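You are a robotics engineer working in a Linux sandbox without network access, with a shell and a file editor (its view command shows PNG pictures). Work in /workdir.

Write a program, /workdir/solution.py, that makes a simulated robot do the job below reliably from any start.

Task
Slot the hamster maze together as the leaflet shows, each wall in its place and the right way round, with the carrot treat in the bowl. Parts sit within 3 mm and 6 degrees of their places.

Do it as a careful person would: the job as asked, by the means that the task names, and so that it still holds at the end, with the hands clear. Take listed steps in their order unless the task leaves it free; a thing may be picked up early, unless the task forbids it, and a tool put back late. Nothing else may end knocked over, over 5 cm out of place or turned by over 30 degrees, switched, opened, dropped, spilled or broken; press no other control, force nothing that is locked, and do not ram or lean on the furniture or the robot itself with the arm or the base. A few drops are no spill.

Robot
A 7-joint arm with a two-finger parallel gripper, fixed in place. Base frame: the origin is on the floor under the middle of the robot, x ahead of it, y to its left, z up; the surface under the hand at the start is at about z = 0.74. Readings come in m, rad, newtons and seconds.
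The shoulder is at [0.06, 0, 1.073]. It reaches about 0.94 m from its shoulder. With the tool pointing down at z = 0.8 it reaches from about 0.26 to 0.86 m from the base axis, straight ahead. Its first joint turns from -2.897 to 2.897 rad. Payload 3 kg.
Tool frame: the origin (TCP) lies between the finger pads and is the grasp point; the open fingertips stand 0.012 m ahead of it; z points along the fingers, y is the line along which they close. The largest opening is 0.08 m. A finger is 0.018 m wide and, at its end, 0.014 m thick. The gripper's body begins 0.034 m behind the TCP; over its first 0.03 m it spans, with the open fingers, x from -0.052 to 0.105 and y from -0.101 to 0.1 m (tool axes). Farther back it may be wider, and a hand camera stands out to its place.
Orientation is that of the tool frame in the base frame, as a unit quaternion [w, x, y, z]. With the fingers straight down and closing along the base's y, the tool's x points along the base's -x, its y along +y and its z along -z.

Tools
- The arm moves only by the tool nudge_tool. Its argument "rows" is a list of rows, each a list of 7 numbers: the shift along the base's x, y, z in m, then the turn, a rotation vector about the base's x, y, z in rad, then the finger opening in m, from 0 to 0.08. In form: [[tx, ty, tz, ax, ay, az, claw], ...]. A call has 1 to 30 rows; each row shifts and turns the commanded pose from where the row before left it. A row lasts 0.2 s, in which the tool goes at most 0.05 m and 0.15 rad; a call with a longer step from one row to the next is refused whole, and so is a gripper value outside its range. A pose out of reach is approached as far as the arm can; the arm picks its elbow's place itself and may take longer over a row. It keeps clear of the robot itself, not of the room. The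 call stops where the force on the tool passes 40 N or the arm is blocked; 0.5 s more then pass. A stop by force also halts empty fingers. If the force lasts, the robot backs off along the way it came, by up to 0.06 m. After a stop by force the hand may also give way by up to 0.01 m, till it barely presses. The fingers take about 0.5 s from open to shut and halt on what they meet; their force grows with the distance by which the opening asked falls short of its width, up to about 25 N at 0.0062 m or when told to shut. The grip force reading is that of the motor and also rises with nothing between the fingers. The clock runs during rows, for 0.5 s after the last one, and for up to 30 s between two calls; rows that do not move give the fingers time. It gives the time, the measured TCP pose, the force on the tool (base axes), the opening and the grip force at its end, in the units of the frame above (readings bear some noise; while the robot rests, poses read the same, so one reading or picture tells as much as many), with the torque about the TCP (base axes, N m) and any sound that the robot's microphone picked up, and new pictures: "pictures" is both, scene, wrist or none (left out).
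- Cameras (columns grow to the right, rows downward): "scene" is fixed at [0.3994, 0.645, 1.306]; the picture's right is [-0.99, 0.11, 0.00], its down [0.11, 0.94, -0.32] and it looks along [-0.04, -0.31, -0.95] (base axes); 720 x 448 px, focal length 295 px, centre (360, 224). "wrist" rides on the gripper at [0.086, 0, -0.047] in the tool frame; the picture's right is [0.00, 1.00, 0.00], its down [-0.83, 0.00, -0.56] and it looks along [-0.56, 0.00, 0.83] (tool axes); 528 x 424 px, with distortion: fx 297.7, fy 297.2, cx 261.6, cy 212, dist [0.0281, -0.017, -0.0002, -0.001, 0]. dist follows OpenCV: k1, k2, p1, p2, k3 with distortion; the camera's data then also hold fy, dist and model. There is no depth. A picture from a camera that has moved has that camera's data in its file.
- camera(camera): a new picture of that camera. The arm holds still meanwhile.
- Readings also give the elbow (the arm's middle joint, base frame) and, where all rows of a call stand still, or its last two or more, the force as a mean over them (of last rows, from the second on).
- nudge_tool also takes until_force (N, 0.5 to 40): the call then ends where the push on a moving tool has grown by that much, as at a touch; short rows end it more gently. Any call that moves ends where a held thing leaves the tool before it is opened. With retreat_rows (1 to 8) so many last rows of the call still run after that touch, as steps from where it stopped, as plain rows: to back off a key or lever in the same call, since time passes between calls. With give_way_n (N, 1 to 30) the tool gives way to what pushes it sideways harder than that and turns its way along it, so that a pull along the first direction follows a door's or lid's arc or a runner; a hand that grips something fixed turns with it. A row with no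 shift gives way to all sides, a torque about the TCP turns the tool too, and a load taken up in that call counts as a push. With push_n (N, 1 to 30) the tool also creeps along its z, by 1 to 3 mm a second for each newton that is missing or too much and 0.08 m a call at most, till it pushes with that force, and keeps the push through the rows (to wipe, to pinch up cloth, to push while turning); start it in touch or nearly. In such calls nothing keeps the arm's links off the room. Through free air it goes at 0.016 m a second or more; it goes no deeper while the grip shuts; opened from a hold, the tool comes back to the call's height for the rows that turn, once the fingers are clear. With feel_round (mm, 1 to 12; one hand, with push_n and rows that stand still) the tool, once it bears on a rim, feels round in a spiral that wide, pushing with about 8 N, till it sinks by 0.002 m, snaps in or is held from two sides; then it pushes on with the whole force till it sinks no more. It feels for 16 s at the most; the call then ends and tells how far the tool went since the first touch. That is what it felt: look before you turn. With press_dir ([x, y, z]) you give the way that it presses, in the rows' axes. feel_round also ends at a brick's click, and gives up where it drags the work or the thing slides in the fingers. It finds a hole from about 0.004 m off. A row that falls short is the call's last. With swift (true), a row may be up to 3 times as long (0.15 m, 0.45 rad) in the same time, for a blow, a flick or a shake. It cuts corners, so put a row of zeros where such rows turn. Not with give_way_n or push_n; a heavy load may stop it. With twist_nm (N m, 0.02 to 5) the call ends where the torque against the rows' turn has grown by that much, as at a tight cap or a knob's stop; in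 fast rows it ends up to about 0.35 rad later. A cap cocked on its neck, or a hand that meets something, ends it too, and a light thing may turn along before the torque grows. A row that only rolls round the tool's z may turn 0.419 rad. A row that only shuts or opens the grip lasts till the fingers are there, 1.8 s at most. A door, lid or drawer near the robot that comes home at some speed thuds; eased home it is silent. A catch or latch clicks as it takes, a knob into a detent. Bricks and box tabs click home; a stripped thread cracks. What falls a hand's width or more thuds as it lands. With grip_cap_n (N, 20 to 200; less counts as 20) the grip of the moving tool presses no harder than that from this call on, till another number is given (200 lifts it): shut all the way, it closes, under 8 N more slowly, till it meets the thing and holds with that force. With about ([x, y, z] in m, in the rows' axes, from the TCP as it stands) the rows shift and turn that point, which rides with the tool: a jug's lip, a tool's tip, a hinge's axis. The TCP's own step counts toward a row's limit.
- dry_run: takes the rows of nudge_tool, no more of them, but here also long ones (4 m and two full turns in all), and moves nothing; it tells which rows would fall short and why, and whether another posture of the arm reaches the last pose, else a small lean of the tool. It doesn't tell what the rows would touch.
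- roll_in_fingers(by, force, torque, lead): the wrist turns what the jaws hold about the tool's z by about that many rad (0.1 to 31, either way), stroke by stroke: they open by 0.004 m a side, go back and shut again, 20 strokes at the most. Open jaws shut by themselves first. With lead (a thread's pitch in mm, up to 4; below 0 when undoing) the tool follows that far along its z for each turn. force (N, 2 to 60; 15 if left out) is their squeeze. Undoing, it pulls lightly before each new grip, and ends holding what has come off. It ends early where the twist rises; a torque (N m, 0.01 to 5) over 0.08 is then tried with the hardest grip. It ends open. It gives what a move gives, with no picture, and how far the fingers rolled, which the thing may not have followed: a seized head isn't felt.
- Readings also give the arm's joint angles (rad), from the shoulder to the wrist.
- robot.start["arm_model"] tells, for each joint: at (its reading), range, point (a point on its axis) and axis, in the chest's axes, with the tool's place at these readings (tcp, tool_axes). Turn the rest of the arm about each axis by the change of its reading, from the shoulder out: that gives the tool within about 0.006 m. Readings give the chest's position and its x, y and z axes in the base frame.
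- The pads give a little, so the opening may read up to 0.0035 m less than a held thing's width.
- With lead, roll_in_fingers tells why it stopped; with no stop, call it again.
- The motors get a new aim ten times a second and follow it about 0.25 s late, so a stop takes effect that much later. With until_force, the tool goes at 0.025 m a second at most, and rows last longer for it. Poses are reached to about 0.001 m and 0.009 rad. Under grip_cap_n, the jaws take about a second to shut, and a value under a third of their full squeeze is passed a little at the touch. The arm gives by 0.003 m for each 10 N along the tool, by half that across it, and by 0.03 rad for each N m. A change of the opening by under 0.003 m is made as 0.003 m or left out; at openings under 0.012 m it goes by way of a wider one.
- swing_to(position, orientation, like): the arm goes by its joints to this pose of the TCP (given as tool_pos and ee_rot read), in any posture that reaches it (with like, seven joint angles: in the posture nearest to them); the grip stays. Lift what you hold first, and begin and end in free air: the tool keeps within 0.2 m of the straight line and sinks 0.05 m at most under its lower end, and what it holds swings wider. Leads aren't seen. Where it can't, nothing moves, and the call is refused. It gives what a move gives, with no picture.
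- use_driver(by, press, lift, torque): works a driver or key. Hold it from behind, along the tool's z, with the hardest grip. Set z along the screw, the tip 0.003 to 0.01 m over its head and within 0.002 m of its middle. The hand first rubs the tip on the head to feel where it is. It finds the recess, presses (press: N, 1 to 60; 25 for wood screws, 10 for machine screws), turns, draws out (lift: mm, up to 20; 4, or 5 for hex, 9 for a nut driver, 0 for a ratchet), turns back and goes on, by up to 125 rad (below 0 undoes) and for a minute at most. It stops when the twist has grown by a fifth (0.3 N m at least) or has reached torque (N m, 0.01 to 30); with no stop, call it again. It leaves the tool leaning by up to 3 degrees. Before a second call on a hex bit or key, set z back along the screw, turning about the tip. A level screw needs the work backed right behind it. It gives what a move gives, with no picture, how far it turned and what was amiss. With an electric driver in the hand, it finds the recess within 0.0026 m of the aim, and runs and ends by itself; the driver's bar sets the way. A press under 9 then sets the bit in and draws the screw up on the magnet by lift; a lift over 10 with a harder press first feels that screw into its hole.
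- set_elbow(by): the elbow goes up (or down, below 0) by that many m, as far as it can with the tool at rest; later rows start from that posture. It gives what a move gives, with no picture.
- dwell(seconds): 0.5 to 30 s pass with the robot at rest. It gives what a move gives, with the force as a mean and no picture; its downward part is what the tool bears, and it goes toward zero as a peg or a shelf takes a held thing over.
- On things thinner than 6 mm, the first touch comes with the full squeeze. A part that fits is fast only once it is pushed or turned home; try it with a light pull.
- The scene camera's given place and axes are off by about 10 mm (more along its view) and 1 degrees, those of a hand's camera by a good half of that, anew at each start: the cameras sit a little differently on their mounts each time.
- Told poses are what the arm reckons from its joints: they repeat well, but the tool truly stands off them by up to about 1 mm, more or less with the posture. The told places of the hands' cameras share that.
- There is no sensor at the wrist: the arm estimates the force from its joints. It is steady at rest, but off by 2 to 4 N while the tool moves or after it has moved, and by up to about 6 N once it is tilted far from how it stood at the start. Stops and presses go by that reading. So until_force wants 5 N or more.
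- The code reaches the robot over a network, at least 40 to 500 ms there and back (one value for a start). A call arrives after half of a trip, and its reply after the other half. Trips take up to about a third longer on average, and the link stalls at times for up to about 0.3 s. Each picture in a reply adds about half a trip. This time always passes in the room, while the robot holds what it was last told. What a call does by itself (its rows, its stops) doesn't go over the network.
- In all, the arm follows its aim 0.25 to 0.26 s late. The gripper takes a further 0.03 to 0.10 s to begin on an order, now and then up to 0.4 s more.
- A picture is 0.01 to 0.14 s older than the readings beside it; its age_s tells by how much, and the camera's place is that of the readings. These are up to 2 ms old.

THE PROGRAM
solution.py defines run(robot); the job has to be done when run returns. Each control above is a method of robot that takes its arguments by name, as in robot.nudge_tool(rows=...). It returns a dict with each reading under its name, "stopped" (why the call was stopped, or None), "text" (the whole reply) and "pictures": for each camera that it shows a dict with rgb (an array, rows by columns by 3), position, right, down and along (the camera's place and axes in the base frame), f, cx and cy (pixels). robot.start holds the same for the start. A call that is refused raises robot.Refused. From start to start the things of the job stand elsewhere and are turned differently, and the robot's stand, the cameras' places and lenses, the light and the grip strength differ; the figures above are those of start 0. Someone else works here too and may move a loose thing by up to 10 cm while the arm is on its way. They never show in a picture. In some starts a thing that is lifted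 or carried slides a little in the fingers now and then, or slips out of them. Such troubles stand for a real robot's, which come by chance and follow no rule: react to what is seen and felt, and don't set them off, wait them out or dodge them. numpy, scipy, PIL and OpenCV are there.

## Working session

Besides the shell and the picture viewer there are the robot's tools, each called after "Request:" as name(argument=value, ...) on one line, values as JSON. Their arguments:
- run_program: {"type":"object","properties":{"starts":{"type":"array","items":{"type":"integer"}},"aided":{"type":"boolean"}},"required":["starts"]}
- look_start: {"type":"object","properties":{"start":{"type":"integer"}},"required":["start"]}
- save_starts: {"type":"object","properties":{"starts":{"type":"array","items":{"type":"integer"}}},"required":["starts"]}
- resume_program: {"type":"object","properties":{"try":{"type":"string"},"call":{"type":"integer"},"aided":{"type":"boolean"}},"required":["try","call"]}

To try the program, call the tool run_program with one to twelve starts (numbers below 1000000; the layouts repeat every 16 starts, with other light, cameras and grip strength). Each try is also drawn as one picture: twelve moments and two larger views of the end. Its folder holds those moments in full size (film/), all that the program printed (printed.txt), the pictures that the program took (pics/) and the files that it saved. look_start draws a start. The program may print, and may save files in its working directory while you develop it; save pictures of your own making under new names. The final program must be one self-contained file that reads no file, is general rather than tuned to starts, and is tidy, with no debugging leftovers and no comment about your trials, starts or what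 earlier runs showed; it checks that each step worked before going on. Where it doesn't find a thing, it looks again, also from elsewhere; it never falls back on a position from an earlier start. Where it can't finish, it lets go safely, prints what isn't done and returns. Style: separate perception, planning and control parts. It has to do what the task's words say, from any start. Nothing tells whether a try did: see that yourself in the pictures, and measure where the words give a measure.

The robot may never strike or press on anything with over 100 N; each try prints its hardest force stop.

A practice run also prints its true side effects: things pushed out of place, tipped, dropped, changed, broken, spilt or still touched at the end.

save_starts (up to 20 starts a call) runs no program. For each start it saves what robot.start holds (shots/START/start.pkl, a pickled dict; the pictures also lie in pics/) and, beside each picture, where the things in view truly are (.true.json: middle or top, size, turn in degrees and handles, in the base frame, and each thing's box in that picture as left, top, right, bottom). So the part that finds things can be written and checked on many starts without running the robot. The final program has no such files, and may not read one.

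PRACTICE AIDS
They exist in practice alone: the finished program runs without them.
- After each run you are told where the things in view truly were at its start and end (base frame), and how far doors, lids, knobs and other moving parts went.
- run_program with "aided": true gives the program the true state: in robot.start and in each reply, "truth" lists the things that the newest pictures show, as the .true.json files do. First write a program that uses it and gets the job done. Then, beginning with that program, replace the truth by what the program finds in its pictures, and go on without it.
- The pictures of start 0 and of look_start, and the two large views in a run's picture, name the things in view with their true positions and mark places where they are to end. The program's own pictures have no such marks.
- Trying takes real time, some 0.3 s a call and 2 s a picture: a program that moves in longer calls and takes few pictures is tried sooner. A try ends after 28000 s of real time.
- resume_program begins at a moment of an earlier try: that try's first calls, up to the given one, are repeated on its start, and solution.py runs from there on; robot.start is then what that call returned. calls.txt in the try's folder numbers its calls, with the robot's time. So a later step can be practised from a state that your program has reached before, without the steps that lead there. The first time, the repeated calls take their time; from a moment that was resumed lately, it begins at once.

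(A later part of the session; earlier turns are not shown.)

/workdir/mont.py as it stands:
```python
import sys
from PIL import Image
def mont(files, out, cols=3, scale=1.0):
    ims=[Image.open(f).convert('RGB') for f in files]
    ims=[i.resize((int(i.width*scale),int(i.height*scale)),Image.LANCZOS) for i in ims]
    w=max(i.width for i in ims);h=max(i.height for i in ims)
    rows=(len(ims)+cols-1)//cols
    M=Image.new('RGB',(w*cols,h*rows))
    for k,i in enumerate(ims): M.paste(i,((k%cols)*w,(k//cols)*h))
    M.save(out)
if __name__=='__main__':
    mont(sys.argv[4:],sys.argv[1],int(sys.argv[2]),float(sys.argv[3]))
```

View /workdir/v/c.png

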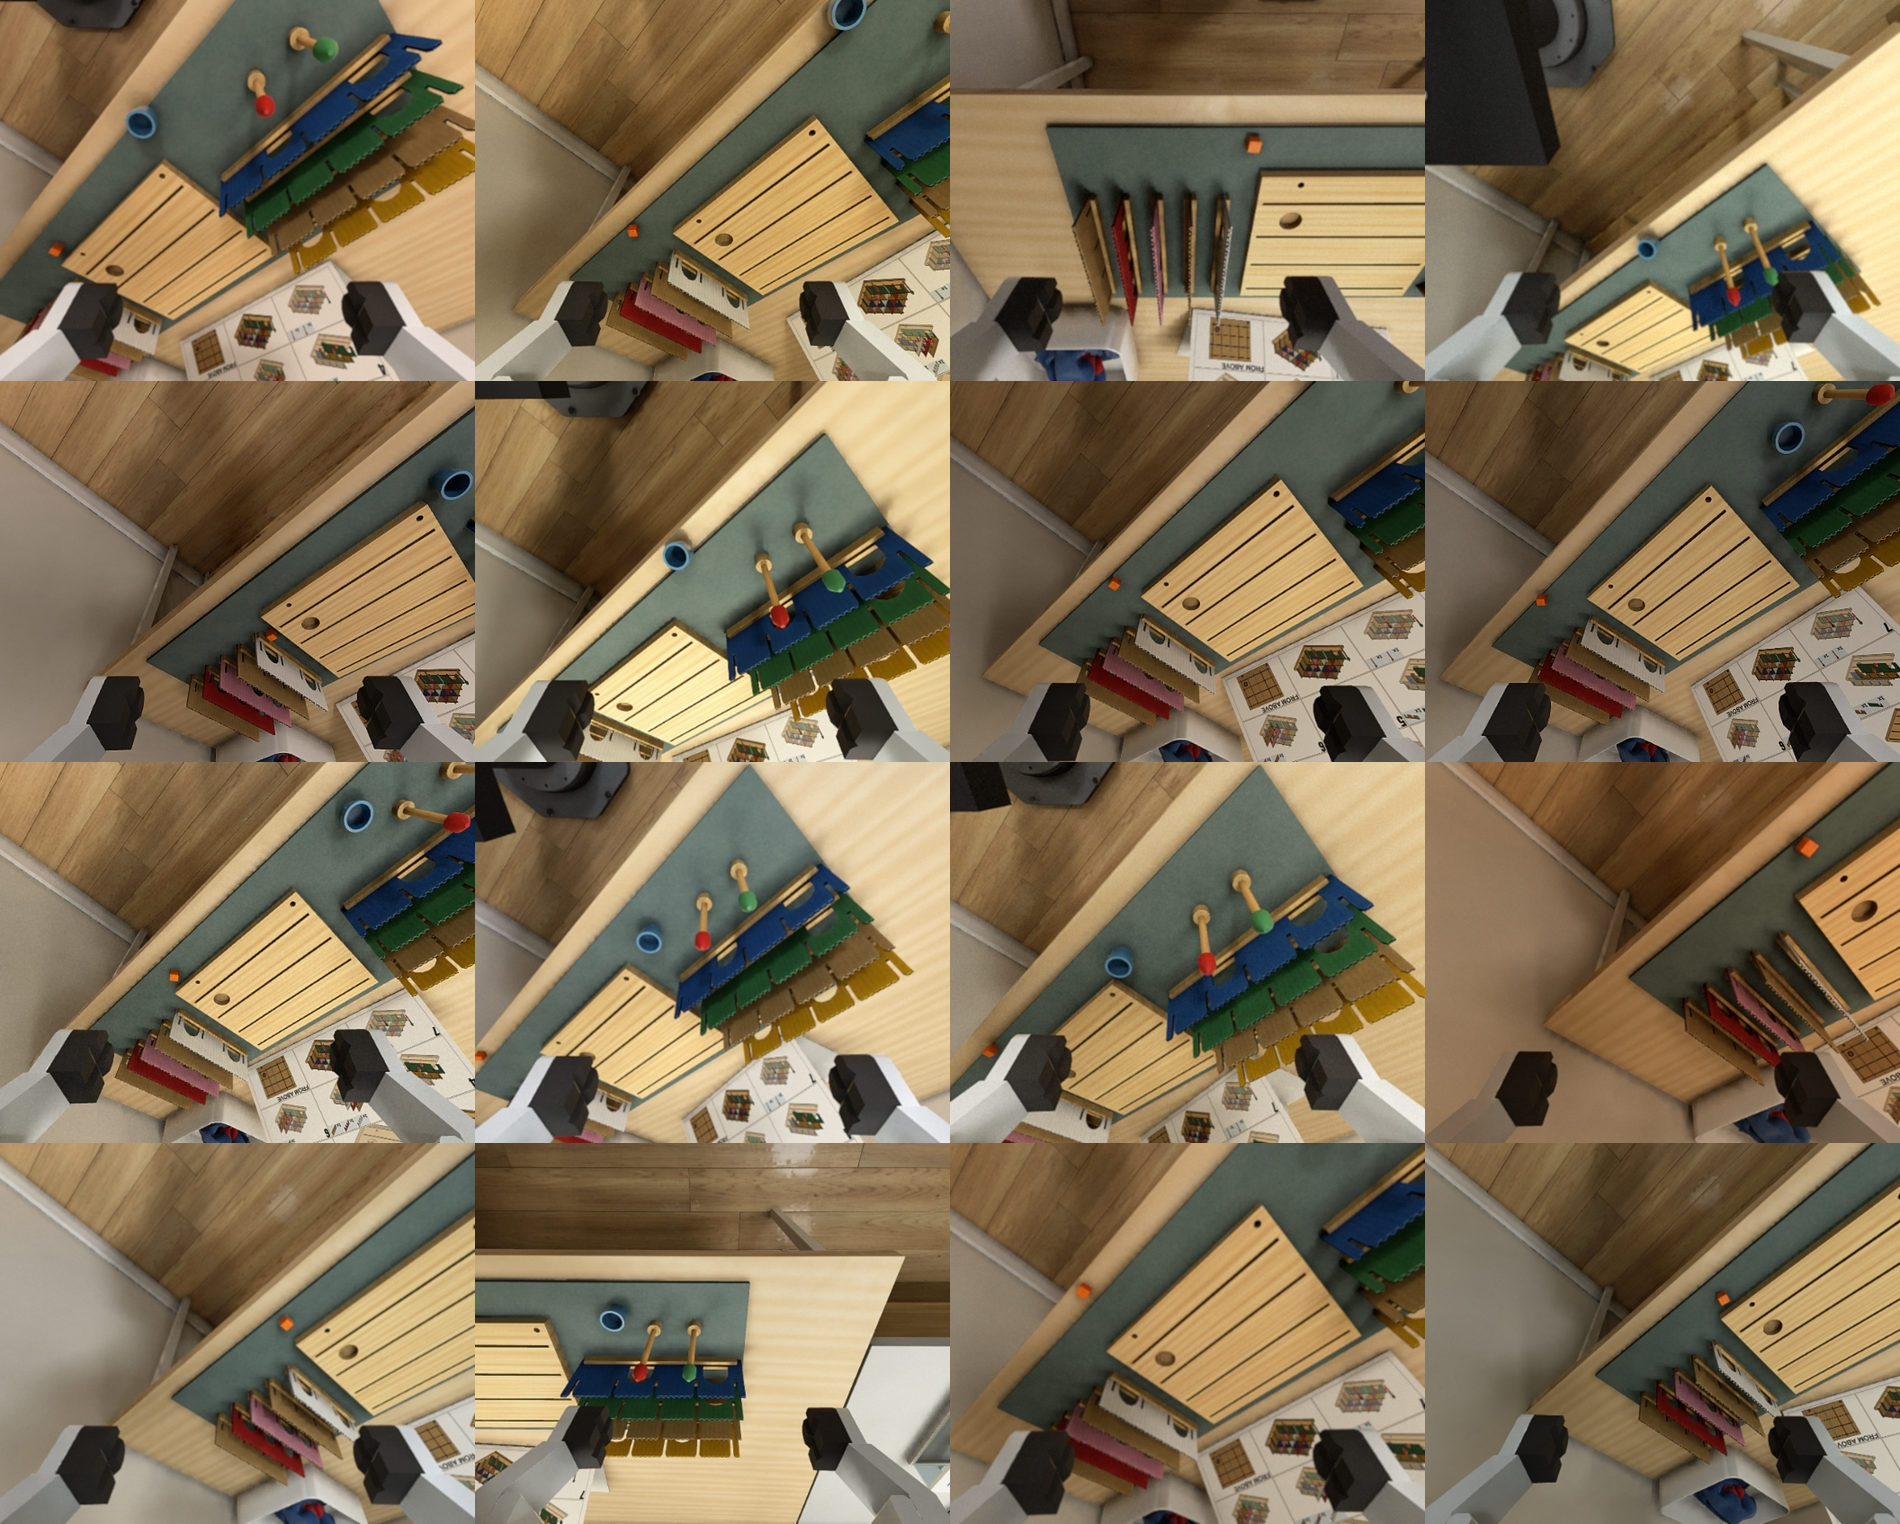

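```bash
cd /workdir
python - <<'E'
import pickle,json
import numpy as np
np.set_printoptions(precision=4,suppress=True)
rel={'green long wall':(-.303,.011),'red cross wall':(.32,.016),'maze floor':(0,0),'blue long wall':(-.303,-.039)}
for i in range(16):
    s=pickle.load(open(f'shots/{i}/start.pkl','rb'))
    t=json.load(open(f'shots/{i}/pics/000_scene.true.json'))['things']
    t2=json.load(open(f'shots/{i}/pics/000_wrist.true.json'))['things']
    seen={(x['name'],tuple(x['centre'])) for x in t}
    t+= [x for x in t2 if (x['name'],tuple(x['centre'])) not in seen]
    b=[x for x in t if x['name'] in rel][0]
    a=np.radians(b['yaw']);R=np.array([[np.cos(a),np.sin(a)],[-np.sin(a),np.cos(a)]])
    c=np.array(b['centre'][:2])-R.T@rel[b['name']]
    w=s['pictures']['wrist']
    print(i,s['tool_pos'],s['chest position'][2],c,b['yaw'],'base in board',R@(-c), w['f'],w['cx'],w['cy'],w['dist'],len(t))
    for x in t:
        if x['name'] in('treat bowl','carrot treat') or not any(w in x['name'] for w in ['wall','post','floor','board']):
            print('    ',x['name'],R@(np.array(x['centre'][:2])-c),x['foot_top_z'],(x['yaw']-b['yaw']+180)%360-180,x['tilt'])
    print('     ',[(x['name'].split()[0][:3]+x['name'].split()[1][0],*np.round(R@(np.array(x['centre'][:2])-c)*1000).astype(int).tolist(),int((x['yaw']-b['yaw']+180)%360-180)) for x in t if 'wall' in x['name'] or 'post' in x['name']])
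E
```

```text
0 [0.2513, 0.4517, 1.0357] 1.0729 [0.5235 0.344 ] -45.0 base in board [-0.1269 -0.6134] 297.7 261.6 212.0 [ 0.0281 -0.017  -0.0002 -0.001   0.    ] 15
     treat bowl [-0.1715 -0.1714] [0.749, 0.776] -144.0 0
     carrot treat [ 0.1198 -0.1431] [0.749, 0.764] -86.0 0
      [('grel', -303, 11, 0), ('yell', -303, 111, 0), ('blul', -303, -38, 0), ('brol', -303, 62, 0), ('broc', 230, 17, 0), ('redc', 321, 17, 0), ('whic', 185, 17, 0), ('pinc', 275, 17, 0), ('broc', 365, 17, 0), ('grem', -360, -109, 0), ('redm', -299, -109, 0)]
1 [0.3888, 0.2898, 1.0445] 1.073 [0.5945 0.415 ] -45.0 base in board [-0.1269 -0.7138] 297.7 261.6 212.0 [ 0.0281 -0.017  -0.0002 -0.001   0.    ] 15
     treat bowl [-0.2252 -0.1969] [0.74, 0.767] 80.0 0
     carrot treat [ 0.1906 -0.1686] [0.749, 0.764] 51.0 0
      [('grel', -303, 11, 0), ('yell', -303, 111, 0), ('blul', -303, -38, 0), ('brol', -302, 61, 0), ('broc', 230, 17, 0), ('redc', 320, 16, 0), ('whic', 185, 17, 0), ('pinc', 275, 16, 0), ('broc', 365, 16, 0), ('grem', -360, -109, 0), ('redm', -300, -109, 0)]
2 [0.3532, -0.3696, 1.0016] 1.073 [ 0.564 -0.127] -90.0 base in board [-0.127 -0.564] 297.7 261.6 212.0 [ 0.0281 -0.017  -0.0002 -0.001   0.    ] 15
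     treat bowl [-0.156 -0.195] [0.74, 0.767] -50.0 0
     carrot treat [ 0.156 -0.161] [0.749, 0.764] 84.0 0
      [('grel', -303, 11, 0), ('yell', -303, 111, 0), ('blul', -303, -39, 0), ('brol', -303, 61, 0), ('broc', 230, 16, 0), ('redc', 320, 16, 0), ('whic', 185, 16, 0), ('pinc', 275, 16, 0), ('broc', 365, 16, 0), ('grem', -360, -109, 0), ('redm', -300, -109, 0)]
3 [0.0569, 0.3779, 1.0306] 1.0731 [0.5945 0.344 ] -45.0 base in board [-0.1771 -0.6636] 297.7 261.6 212.0 [ 0.0281 -0.017  -0.0002 -0.001   0.    ] 13
     treat bowl [-0.2111 -0.1898] [0.736, 0.781] 25.0 27
     carrot treat [ 0.2401 -0.1983] [0.74, 0.755] -131.0 0
      [('grel', -303, 11, 0), ('yell', -303, 111, 0), ('blul', -303, -38, 0), ('brol', -303, 62, 0), ('broc', 230, 17, 0), ('redc', 320, 16, 0), ('whic', 185, 17, 0), ('pinc', 275, 16, 0), ('broc', 365, 17, 0), ('grem', -360, -109, 0), ('redm', -300, -109, 0)]
4 [0.4467, 0.0488, 1.0492] 1.0731 [0.6655 0.274 ] -45.0 base in board [-0.2768 -0.6643] 297.7 261.6 212.0 [ 0.0281 -0.017  -0.0002 -0.001   0.    ] 15
     treat bowl [-0.1722 -0.1283] [0.749, 0.776] -95.0 0
     carrot treat [ 0.1623 -0.0668] [0.749, 0.764] -6.0 0
      [('grel', -303, 11, 0), ('yell', -302, 111, 0), ('blul', -302, -39, 0), ('brol', -303, 60, 0), ('broc', 230, 15, 0), ('redc', 320, 16, 0), ('whic', 186, 16, 0), ('pinc', 275, 16, 0), ('broc', 365, 16, 0), ('grem', -360, -109, 0), ('redm', -300, -109, 0)]
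5 [0.2408, 0.3758, 1.01] 1.073 [0.6305 0.309 ] -45.0 base in board [-0.2273 -0.6643] 297.7 261.6 212.0 [ 0.0281 -0.017  -0.0002 -0.001   0.    ] 12
     treat bowl [-0.2351 -0.1955] [0.738, 0.777] 81.0 21
      [('grel', -303, 11, 0), ('yell', -304, 111, 0), ('blul', -304, -39, 0), ('brol', -303, 60, 0), ('broc', 229, 16, 0), ('redc', 320, 16, 0), ('whic', 185, 15, 0), ('pinc', 275, 16, 0), ('broc', 365, 15, 0), ('grem', -360, -110, 0), ('redm', -300, -109, 0)]
6 [0.4391, 0.2066, 1.081] 1.0728 [0.6305 0.309 ] -45.0 base in board [-0.2273 -0.6643] 297.7 261.6 212.0 [ 0.0281 -0.017  -0.0002 -0.001   0.    ] 15
     treat bowl [-0.2471 -0.1962] [0.738, 0.776] 176.0 19
     carrot treat [ 0.1552 -0.1672] [0.749, 0.764] -173.0 0
      [('grel', -303, 11, 0), ('yell', -304, 111, 0), ('blul', -304, -39, 0), ('brol', -303, 60, 0), ('broc', 229, 16, 0), ('redc', 320, 16, 0), ('whic', 184, 16, 0), ('pinc', 275, 16, 0), ('broc', 365, 15, 0), ('grem', -360, -110, 0), ('redm', -300, -109, 0)]
7 [0.3894, 0.2894, 1.0935] 1.0729 [0.5945 0.344 ] -45.0 base in board [-0.1771 -0.6636] 297.7 261.6 212.0 [ 0.0281 -0.017  -0.0002 -0.001   0.    ] 15
     treat bowl [-0.2443 -0.1014] [0.749, 0.776] 135.0 0
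     carrot treat [ 0.2068 -0.1736] [0.749, 0.764] 41.0 0
      [('grel', -303, 11, 0), ('yell', -303, 111, 0), ('blul', -303, -38, 0), ('brol', -303, 62, 0), ('broc', 230, 17, 0), ('redc', 320, 16, 0), ('whic', 185, 17, 0), ('pinc', 275, 16, 0), ('broc', 365, 17, 0), ('grem', -360, -109, 0), ('redm', -300, -109, 0)]
8 [0.3809, 0.2295, 1.0849] 1.0731 [0.6305 0.309 ] -45.0 base in board [-0.2273 -0.6643] 297.7 261.6 212.0 [ 0.0281 -0.017  -0.0002 -0.001   0.    ] 15
     treat bowl [-0.2535 -0.1488] [0.749, 0.776] 135.0 0
     carrot treat [ 0.1121 -0.1453] [0.749, 0.764] 36.0 0
      [('grel', -303, 11, 0), ('yell', -304, 111, 0), ('blul', -304, -39, 0), ('brol', -303, 60, 0), ('broc', 229, 16, 0), ('redc', 320, 16, 0), ('whic', 185, 15, 0), ('pinc', 275, 16, 0), ('broc', 365, 15, 0), ('grem', -360, -110, 0), ('redm', -300, -109, 0)]
9 [0.1755, 0.4888, 1.0458] 1.0731 [0.5235 0.344 ] -45.0 base in board [-0.1269 -0.6134] 297.7 261.6 212.0 [ 0.0281 -0.017  -0.0002 -0.001   0.    ] 13
     treat bowl [-0.2097 -0.1262] [0.749, 0.776] -46.0 0
     carrot treat [ 0.2648 -0.1962] [0.74, 0.755] -56.0 0
      [('grel', -303, 11, 0), ('yell', -303, 111, 0), ('blul', -303, -38, 0), ('brol', -303, 62, 0), ('broc', 230, 17, 0), ('redc', 321, 17, 0), ('whic', 185, 17, 0), ('pinc', 275, 17, 0), ('broc', 365, 17, 0), ('grem', -360, -109, 0), ('redm', -299, -109, 0)]
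10 [0.2056, 0.4232, 1.0029] 1.0728 [0.5595 0.309 ] -45.0 base in board [-0.1771 -0.6141] 297.7 261.6 212.0 [ 0.0281 -0.017  -0.0002 -0.001   0.    ] 15
     treat bowl [-0.18   -0.1375] [0.749, 0.776] -103.0 0
     carrot treat [ 0.1333 -0.175 ] [0.749, 0.764] -14.0 0
      [('grel', -303, 11, 0), ('yell', -303, 111, 0), ('blul', -304, -39, 0), ('brol', -303, 60, 0), ('broc', 229, 16, 0), ('redc', 320, 16, 0), ('whic', 185, 15, 0), ('pinc', 275, 16, 0), ('broc', 365, 16, 0), ('grem', -360, -109, 0), ('redm', -300, -109, 0)]
11 [0.4901, -0.0119, 1.0333] 1.073 [0.5235 0.344 ] -45.0 base in board [-0.1269 -0.6134] 297.7 261.6 212.0 [ 0.0281 -0.017  -0.0002 -0.001   0.    ] 13
     treat bowl [-0.2521 -0.1262] [0.749, 0.776] 11.0 0
     carrot treat [ 0.1022 -0.1679] [0.749, 0.764] 15.0 0
      [('grel', -303, 11, 0), ('yell', -303, 111, 0), ('blul', -303, -38, 0), ('brol', -303, 62, 0), ('broc', 230, 17, 0), ('redc', 321, 17, 0), ('whic', 185, 17, 0), ('pinc', 275, 17, 0), ('broc', 365, 17, 0), ('grem', -360, -109, 0), ('redm', -299, -109, 0)]
12 [0.3982, 0.0994, 1.0671] 1.0732 [0.5595 0.38  ] -45.0 base in board [-0.1269 -0.6643] 297.7 261.6 212.0 [ 0.0281 -0.017  -0.0002 -0.001   0.    ] 14
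     treat bowl [-0.192 -0.134] [0.749, 0.776] -26.0 0
     carrot treat [ 0.1283 -0.1601] [0.749, 0.764] 94.0 0
      [('grel', -303, 11, 0), ('yell', -302, 111, 0), ('blul', -303, -40, 0), ('brol', -303, 60, 0), ('broc', 230, 15, 0), ('redc', 320, 16, 0), ('whic', 185, 15, 0), ('pinc', 275, 16, 0), ('broc', 365, 16, 0), ('grem', -360, -109, 0), ('redm', -300, -109, 0)]
13 [0.374, 0.3094, 1.0374] 1.073 [ 0.614 -0.077] -90.0 base in board [-0.077 -0.614] 297.7 261.6 212.0 [ 0.0281 -0.017  -0.0002 -0.001   0.    ] 13
     treat bowl [-0.246 -0.132] [0.749, 0.776] -53.0 0
     carrot treat [ 0.118 -0.196] [0.74, 0.755] -149.0 0
      [('grel', -303, 11, 0), ('yell', -303, 111, 0), ('blul', -303, -39, 0), ('brol', -303, 61, 0), ('broc', 230, 16, 0), ('redc', 320, 16, 0), ('whic', 185, 16, 0), ('pinc', 275, 16, 0), ('broc', 365, 16, 0), ('grem', -360, -109, 0), ('redm', -300, -109, 0)]
14 [0.4395, 0.2056, 1.0407] 1.0729 [0.5945 0.274 ] -45.0 base in board [-0.2266 -0.6141] 297.7 261.6 212.0 [ 0.0281 -0.017  -0.0002 -0.001   0.    ] 15
     treat bowl [-0.2387 -0.1481] [0.749, 0.776] 24.0 0
     carrot treat [ 0.0909 -0.199 ] [0.74, 0.755] -172.0 0
      [('grel', -303, 11, 0), ('yell', -302, 111, 0), ('blul', -302, -39, 0), ('brol', -302, 61, 0), ('broc', 231, 16, 0), ('redc', 320, 16, 0), ('whic', 186, 16, 0), ('pinc', 275, 16, 0), ('broc', 365, 16, 0), ('grem', -360, -109, 0), ('redm', -300, -109, 0)]
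15 [0.4027, 0.0626, 1.0795] 1.0731 [0.5235 0.344 ] -45.0 base in board [-0.1269 -0.6134] 297.7 261.6 212.0 [ 0.0281 -0.017  -0.0002 -0.001   0.    ] 14
     treat bowl [-0.274  -0.1637] [0.749, 0.776] -61.0 0
     carrot treat [ 0.117  -0.1446] [0.749, 0.764] -100.0 0
      [('grel', -303, 11, 0), ('yell', -303, 111, 0), ('blul', -303, -38, 0), ('brol', -303, 62, 0), ('broc', 230, 17, 0), ('redc', 321, 17, 0), ('whic', 185, 17, 0), ('pinc', 275, 17, 0), ('broc', 365, 17, 0), ('grem', -360, -109, 0), ('redm', -299, -109, 0)]
```

Request:
look_start(start=7)

```text
clock: 0.0
tool_pos: [0.3894, 0.2894, 1.0935]
ee_rot: [0.0, 0.0, 1.0, 0.0]
contact_force: [0.0, 0.0, 0.0]
torque: [0.0, 0.0, 0.0]
finger_gap: 0.08
grasp_force: 0.1
joint angles: [0.717, -0.347, 0.003, 2.381, 0.002, 1.108, 0.719]
elbow: [0.0368, -0.0189, 1.3979]
chest position: [0.0, 0.0, 1.0729]
chest axes: [[1.0, 0.0, 0.0], [0.0, 1.0, 0.0], [0.0, 0.0, 1.0]]
pictures: runs/002_start7/pics/000_scene.png, runs/002_start7/pics/000_wrist.png
```

View /workdir/runs/002_start7/pics/000_wrist.png

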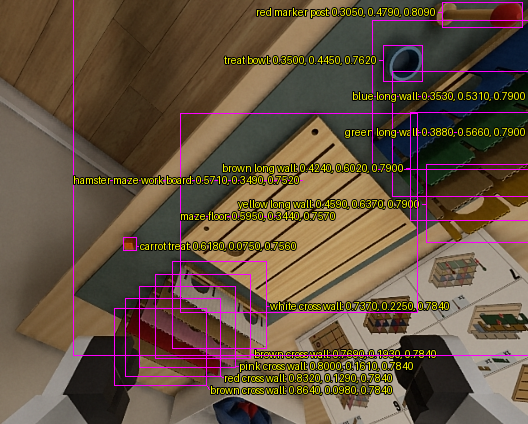

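```bash
cd /workdir; ls runs
```

```text
002_start7
```

```bash
cd /workdir; python - <<'E'
import pickle,json,numpy as np
from PIL import Image
np.set_printoptions(precision=3,suppress=True)
# leaflet corners triangulated in board frame from scene pictures
B={7:(.5945,.344,-45),15:(.5235,.344,-45),13:(.614,-.077,-90),10:(.5595,.309,-45)}
def ray(i,u,v):
    p=pickle.load(open(f'shots/{i}/start.pkl','rb'))['pictures']['scene']
    d=np.array(p['along'])+np.array(p['right'])*(u-p['cx'])/p['f']+np.array(p['down'])*(v-p['cy'])/p['f']
    a=np.radians(B[i][2]);R=np.array([[np.cos(a),np.sin(a),0],[-np.sin(a),np.cos(a),0],[0,0,1]])
    return R@(p['position']-np.array([*B[i][:2],0])),R@d/np.linalg.norm(d)
def tri(l):
    A=np.zeros((3,3));b=np.zeros(3)
    for o,d in l: M=np.eye(3)-np.outer(d,d);A+=M;b+=M@o
    return np.linalg.solve(A,b)
s=1/.9
print('TL',tri([ray(15,67*s,(974-806)*s),ray(13,(1132-648)*s,(522-403)*s),ray(10,(954-648)*s,89*s)]))
print('TR',tri([ray(15,202*s,(874-806)*s),ray(13,(1275-648)*s,(622-403)*s),ray(10,(1052-648)*s,92*s)]))
print('BL',tri([ray(15,178*s,(1068-806)*s),ray(13,(1072-648)*s,(598-403)*s),ray(10,(951-648)*s,158*s)]))
print('BR',tri([ray(15,263*s,(960-806)*s),ray(13,(1157-648)*s,(700-403)*s),ray(10,(1043-648)*s,167*s)]))
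E
```

```text
TL [-0.177  0.396  1.014]
TR [0.261 0.312 1.029]
BL [-0.183  0.291  0.708]
BR [0.252 0.193 0.756]
```

```bash
cd /workdir
cat > xlib.py <<'E'
import numpy as np, pickle
from scipy.spatial.transform import Rotation as Rot
class X:
    def __init__(s,robot):
        s.r=robot; s.last=robot.start
        s.p=np.array(s.last['tool_pos']); s.R=s.rot(s.last); s.g=min(.08,s.last['finger_gap'])
        s.shots=[]
    def rot(s,r):
        q=r['ee_rot']; return Rot.from_quat([q[1],q[2],q[3],q[0]]).as_matrix()
    def setboard(s,x,y,yaw):
        s.o=np.array([x,y,0]); s.B=Rot.from_euler('z',yaw,degrees=True).as_matrix()
    def down(s,yaw=0,pitch=0):
        # board-frame tool rotation; yaw 0: camera on the near side, closing along board x
        R0=np.array([[0,-1,0],[-1,0,0],[0,0,-1.]]).T
        return Rot.from_euler('z',yaw,degrees=True).as_matrix()@Rot.from_euler('x',pitch,degrees=True).as_matrix()@R0
    def go(s,p,R=None,g=None,step=.04,hold=1,**kw):
        P=s.o+s.B@np.array(p); RR=s.R if R is None else s.B@R
        if g is not None: s.g=g
        d=P-s.p; rv=Rot.from_matrix(RR@s.R.T).as_rotvec()
        n=int(max(1,np.ceil(np.linalg.norm(d)/step),np.ceil(np.linalg.norm(rv)/.14)))
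        rows=[[*(d/n),*(rv/n),s.g]]*n+[[0,0,0,0,0,0,s.g]]*hold
        rows=[[float(v) for v in r] for r in rows]
        while rows:
            s.last=s.r.nudge_tool(rows=rows[:30],**kw); rows=rows[30:]
            if s.last['stopped']: break
        s.p=P;s.R=RR
        if s.last['stopped']:
            s.p=np.array(s.last['tool_pos']); print(s.last['text'])
        s.rep(p)
        return s.last
    def pos(s): return s.B.T@(np.array(s.last['tool_pos'])-s.o)
    def rep(s,p=None):
        l=s.last
        print('t',l['clock'],'aim',None if p is None else np.round(np.array(p)*1000,1),'at',np.round(s.pos()*1000,1),'dR',np.round(s.B.T@Rot.from_matrix(s.rot(l)@s.R.T).as_rotvec(),3),'F',np.round(s.B.T@l['contact_force'],1),'T',np.round(s.B.T@l['torque'],2),'gap',l['finger_gap'],l['grasp_force'],l['stopped'])
    def shot(s):
        r=s.r.camera(camera='wrist'); s.shots.append(r); return r
    def save(s): pickle.dump(s.shots,open('shots.pkl','wb'))
E
cat xlib.py > solution.py; cat >> solution.py <<'E'
def run(robot):
    x=X(robot); x.setboard(.564,-.127,-90)
    x.go([0,-.05,1.0],x.down()); x.shot(); print(x.last['text']); print(x.last.keys())
    x.go([0.02,.08,1.03],x.down(-11,30)); x.shot()
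    for u in (-.13,0,.13):
        for z,dy in ((1.06,0.02),(.97,-0.02)):
            x.go([0.02+u,.18-.2*u+dy,z],x.down(-11,30)); x.shot()
    x.go([0,0,1.05],x.down())
    x.save()
E
```

```text
(no output)
```

Request:
run_program(starts=[2], aided=true)

```text
start 2: the program ran to its end; ended at 19 s after 17 calls; force stops 0; side effects: none; picture: runs/003_start2/film.png
truly, at the start (base frame, m): green long wall middle [0.575, 0.176, 0.79], turned -90.0 degrees; yellow long wall middle [0.675, 0.176, 0.79], turned -90.0 degrees; blue long wall middle [0.525, 0.176, 0.79], turned -90.0 degrees; brown long wall middle [0.625, 0.176, 0.79], turned -90.0 degrees; brown cross wall middle [0.58, -0.357, 0.784], turned -90.0 degrees; red cross wall middle [0.58, -0.447, 0.784], turned -90.0 degrees; white cross wall middle [0.58, -0.312, 0.784], turned -90.0 degrees; pink cross wall middle [0.58, -0.402, 0.784], turned -90.0 degrees; brown cross wall middle [0.58, -0.492, 0.784], turned -90.0 degrees; green marker post middle [0.455, 0.233, 0.809], turned -90.0 degrees; red marker post middle [0.455, 0.173, 0.809], turned -90.0 degrees; treat bowl middle [0.369, 0.029, 0.753], turned -140.0 degrees; carrot treat middle [0.403, -0.283, 0.756], turned -6.0 degrees; maze floor middle [0.564, -0.127, 0.757], turned -90.0 degrees; hamster maze work board middle [0.55, -0.107, 0.752], turned -90.0 degrees
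truly, at the end (base frame, m): green long wall middle [0.575, 0.176, 0.79], turned -90.0 degrees; yellow long wall middle [0.675, 0.176, 0.79], turned -90.0 degrees; blue long wall middle [0.525, 0.176, 0.79], turned -90.0 degrees; brown long wall middle [0.625, 0.176, 0.79], turned -90.0 degrees; brown cross wall middle [0.58, -0.357, 0.784], turned -90.0 degrees; red cross wall middle [0.58, -0.447, 0.784], turned -90.0 degrees; white cross wall middle [0.58, -0.312, 0.784], turned -90.0 degrees; pink cross wall middle [0.58, -0.402, 0.784], turned -90.0 degrees; brown cross wall middle [0.58, -0.492, 0.784], turned -90.0 degrees; green marker post middle [0.455, 0.233, 0.809], turned -90.0 degrees; red marker post middle [0.455, 0.173, 0.809], turned -90.0 degrees; treat bowl middle [0.369, 0.029, 0.753], turned -140.0 degrees; carrot treat middle [0.403, -0.283, 0.756], turned -6.0 degrees; maze floor middle [0.564, -0.127, 0.757], turned -90.0 degrees; hamster maze work board middle [0.55, -0.107, 0.752], turned -90.0 degrees; leaflet middle [0.888, -0.159, 0.873], turned -100.0 degrees
t 2.4 aim [   0.  -50. 1000.] at [-4.0000e-01 -5.0000e+01  1.0001e+03] dR [-0.002  0.    -0.   ] F [ 1.9 -1.   0.4] T [-0.02  0.15 -0.08] gap 0.0799 0.2 None
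clock: 2.4
tool_pos: [0.514, -0.1266, 1.0001]
ee_rot: [-0.001, 0.0, 1.0, 0.0]
contact_force: [-1.0, -1.9, 0.4]
torque: [0.15, 0.02, -0.08]
finger_gap: 0.0799
grasp_force: 0.2
joint angles: [-0.56, -0.138, 0.286, 2.421, 0.051, 0.855, -0.311]
elbow: [0.1018, 0.0011, 1.3971]
joints allow a turn about the tool's z of: [2.443, -3.316]
chest position: [-0.0001, -0.0, 1.073]
chest axes: [[1.0, 0.0001, 0.0], [-0.0001, 1.0, 0.0], [0.0, 0.0, 1.0]]
dict_keys(['stopped', 'text', 'clock', 'tool_pos', 'ee_rot', 'contact_force', 'torque', 'finger_gap', 'grasp_force', 'joint angles', 'elbow', "joints allow a turn about the tool's z of", 'chest position', 'chest axes', 'truth', 'pictures'])
t 4.4 aim [  20.   80. 1030.] at [  19.5   79.8 1030.2] dR [-0.001  0.004 -0.002] F [ 0.6 -0.2  0. ] T [-0.15  0.05  0.03] gap 0.0799 0.0 None
t 6.8 aim [-110.  226. 1060.] at [-110.   226.4 1060. ] dR [-0.001  0.004  0.   ] F [ 1.  -0.4  1.4] T [-0.18  0.07  0.16] gap 0.0799 0.0 None
t 8.5 aim [-110.  186.  970.] at [-109.9  186.2  970.1] dR [0.001 0.004 0.   ] F [1.9 0.9 1. ] T [-0.24  0.18  0.07] gap 0.0799 0.0 None
t 10.6 aim [  20.  200. 1060.] at [  20.2  200.3 1060. ] dR [-0.001  0.006  0.001] F [ 0.8 -0.6 -1. ] T [-0.11 -0.04  0.08] gap 0.0799 0.2 None
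t 12.4 aim [ 20. 160. 970.] at [ 19.8 160.1 969.8] dR [0.001 0.004 0.   ] F [ 0.3 -0.4  1. ] T [-0.21  0.06  0.01] gap 0.0799 0.0 None
t 14.4 aim [ 150.  174. 1060.] at [ 150.5  173.9 1060. ] dR [-0.001  0.004  0.   ] F [1.1 0.6 0.3] T [-0.19  0.13  0.  ] gap 0.0799 0.0 None
t 16.2 aim [150. 134. 970.] at [150.3 134.2 969.7] dR [0.002 0.006 0.001] F [1.2 0.4 1. ] T [-0.29  0.1  -0.01] gap 0.0799 0.0 None
t 18.5 aim [   0.    0. 1050.] at [4.0000e-01 5.0000e-01 1.0499e+03] dR [ 0.002  0.002 -0.004] F [ 1.9 -1.   0.9] T [ 0.07  0.12 -0.04] gap 0.0799 0.1 None
```

```bash
cd /workdir; ls runs/003_start2 runs/003_start2/pics; python - <<'E'
import pickle,numpy as np,cv2
from PIL import Image
S=pickle.load(open('runs/003_start2/shots.pkl','rb'))
print([t for t in S[1]['truth'] if t['name']=='leaflet'])
ims=[cv2.resize(s['pictures']['wrist']['rgb'][::-1,::-1],None,fx=1.25,fy=1.25,interpolation=cv2.INTER_CUBIC) for s in S]
Image.fromarray(np.vstack([np.hstack([ims[2],ims[4],ims[6]]),np.hstack([ims[3],ims[5],ims[7]]),np.hstack([ims[0],ims[1],ims[1]*0])])).save('v/a.png')
E
```

```text
runs/003_start2:
calls.txt
film
film.png
pics
printed.txt
shots.pkl
solution.py

runs/003_start2/pics:
000_scene.json
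000_scene.png
000_wrist.json
000_wrist.png
002_wrist.json
002_wrist.png
004_wrist.json
004_wrist.png
007_wrist.json
007_wrist.png
009_wrist.json
009_wrist.png
011_wrist.json
011_wrist.png
014_wrist.json
014_wrist.png
016_wrist.json
016_wrist.png
018_wrist.json
018_wrist.png
[{'name': 'leaflet', 'centre': [0.888, -0.159, 0.873], 'size': [0.42, 0.193, 0.265], 'yaw': -100.0, 'tilt': 0, 'foot_top_z': [0.74, 1.005]}]
```

View /workdir/v/a.png

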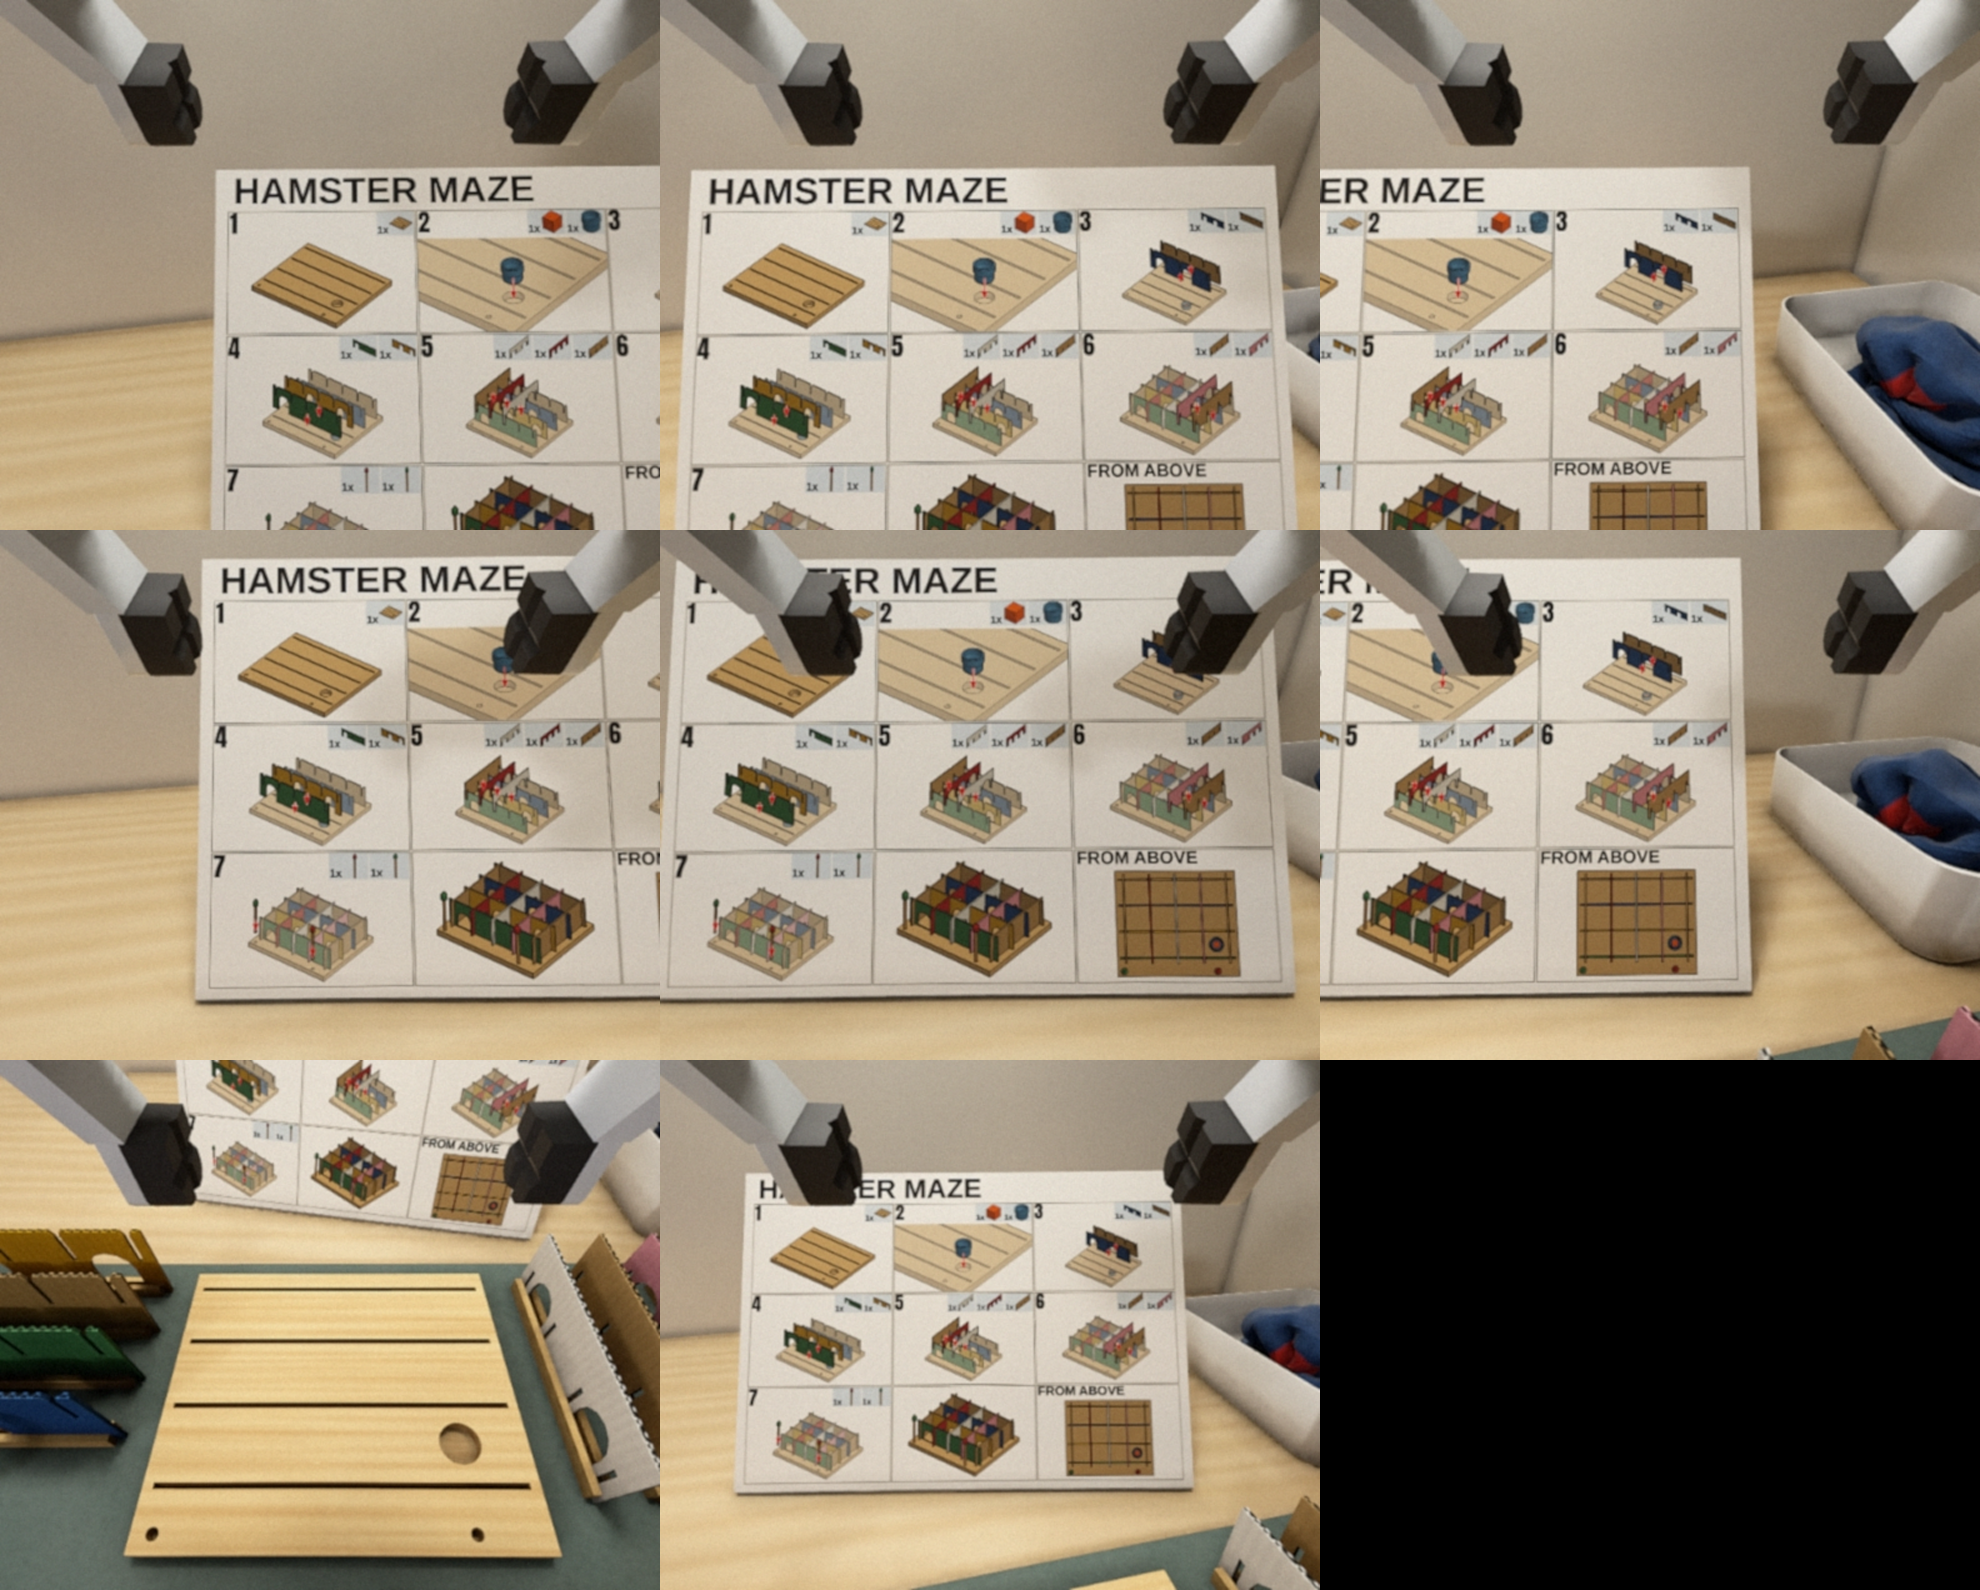

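```bash
cd /workdir; cat > geo.py <<'E'
import pickle,numpy as np,cv2
from scipy.spatial.transform import Rotation as Rot
np.set_printoptions(precision=4,suppress=True,linewidth=160)
class Cam:
    def __init__(s,p,board):
        B=Rot.from_euler('z',board[2],degrees=True).as_matrix();o=np.array([*board[:2],0])
        s.pos=B.T@(np.array(p['position'])-o); s.R=np.array([p['right'],p['down'],p['along']])@B
        s.K=np.array([[p['f'],0,p['cx']],[0,p.get('fy',p['f']),p['cy']],[0,0,1]]); s.d=np.array(p.get('dist',[0]*5),float); s.rgb=p['rgb']
    def proj(s,P):
        P=np.asarray(P,float);c=(P-s.pos)@s.R.T; x=c[...,0]/c[...,2];y=c[...,1]/c[...,2];r=x*x+y*y
        k1,k2,p1,p2,k3=s.d; r=np.minimum(r,2);g=1+k1*r+k2*r*r
        return np.stack([s.K[0,0]*(x*g+2*p1*x*y+p2*(r+2*x*x))+s.K[0,2],s.K[1,1]*(y*g+p1*(r+2*y*y)+2*p2*x*y)+s.K[1,2]],-1)
    def ray(s,uv):
        n=cv2.undistortPoints(np.array(uv,float).reshape(-1,1,2),s.K,s.d).reshape(-1,2)
        d=np.c_[n,np.ones(len(n))]@s.R; return d/np.linalg.norm(d,axis=1,keepdims=True)
    def hit(s,uv,ax,val):
        d=s.ray(uv); return s.pos+d*((val-s.pos[ax])/d[:,ax])[:,None]
    def warp(s,o,eu,ev,nu,nv):
        u,v=np.meshgrid(np.arange(nu),np.arange(nv))
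        m=s.proj(np.array(o)+u[...,None]*np.array(eu)+v[...,None]*np.array(ev)).astype(np.float32)
        return cv2.remap(s.rgb,m[...,0],m[...,1],cv2.INTER_CUBIC)
def tri(l):
    A=np.zeros((3,3));b=np.zeros(3)
    for c,uv in l:
        d=c.ray(uv)[0];M=np.eye(3)-np.outer(d,d);A+=M;b+=M@c.pos
    return np.linalg.solve(A,b)
E
python - <<'E'
from geo import *
S=pickle.load(open('runs/003_start2/shots.pkl','rb'))
C=[Cam(s['pictures']['wrist'],(.564,-.127,-90)) for s in S]
f=lambda u,v:(527-(u%660)/1.25,423-(v%530)/1.25)
print(tri([(C[2],f(216,170)),(C[4],f(692,170)),(C[3],f(203,559)),(C[1],f(746,1173))]))
print(tri([(C[6],f(1749,167)),(C[4],f(1274,165)),(C[7],f(1740,558))]))
print(tri([(C[3],f(195,1000)),(C[1],f(735,1492))]))
print(tri([(C[5],f(1294,993)),(C[7],f(1752,990)),(C[1],f(1193,1488))]))
E
```

```text
[-0.1587  0.4126  1.0024]
[0.2539 0.3361 1.0031]
[-0.1874  0.2696  0.7366]
[0.2284 0.1896 0.7407]
```

```bash
cd /workdir
cat xlib.py > solution.py; cat >> solution.py <<'E'
def run(robot):
    np.set_printoptions(suppress=True)
    x=X(robot); x.setboard(.564,-.127,-90)
    cam=np.array([.086,0,-.047])
    def look(c,R): x.go(np.array(c)-R@cam,R); x.shot()
    x.go([0,-.05,1.0],x.down())
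    BL=np.array([-.1874,.2696,.74]);eu=np.array([.228,.193,.74])-BL;ev=np.array([-.159,.4126,1.002])-BL
    n=np.cross(eu,ev);n/=np.linalg.norm(n)
    R=x.down(-10,27)
    x.go([0.02,.12,1.03],R)
    for u,v in ((.5,.75),(.82,.75),(.82,.46),(.5,.46),(.18,.46),(.18,.22),(.5,.2),(.82,.22)):
        look(BL+u*eu+(v+.08)*ev+.135*n,R)
    x.go([0,0,1.0],x.down())
    for y in (-.17,-.09,-.04,.02):
        look([-.303,y,1.0],x.down())
    look([-.303,.06,1.02],x.down(0,-30))
    x.go([0,0,1.0],x.down())
    look([0,-.02,1.0],x.down(0,-30))
    x.go([0,0,1.0],x.down(-90))
    for u in (.06,.14,.19,.24,.29):
        look([u,.016,.96],x.down(-90))
    x.go([.2,0,1.0],x.down())
    x.go([.3,0,1.0],x.down(90))
    for u in (.46,.40,.35):
        look([u,.016,.96],x.down(90))
    x.save()
E
```

```text
(no output)
```

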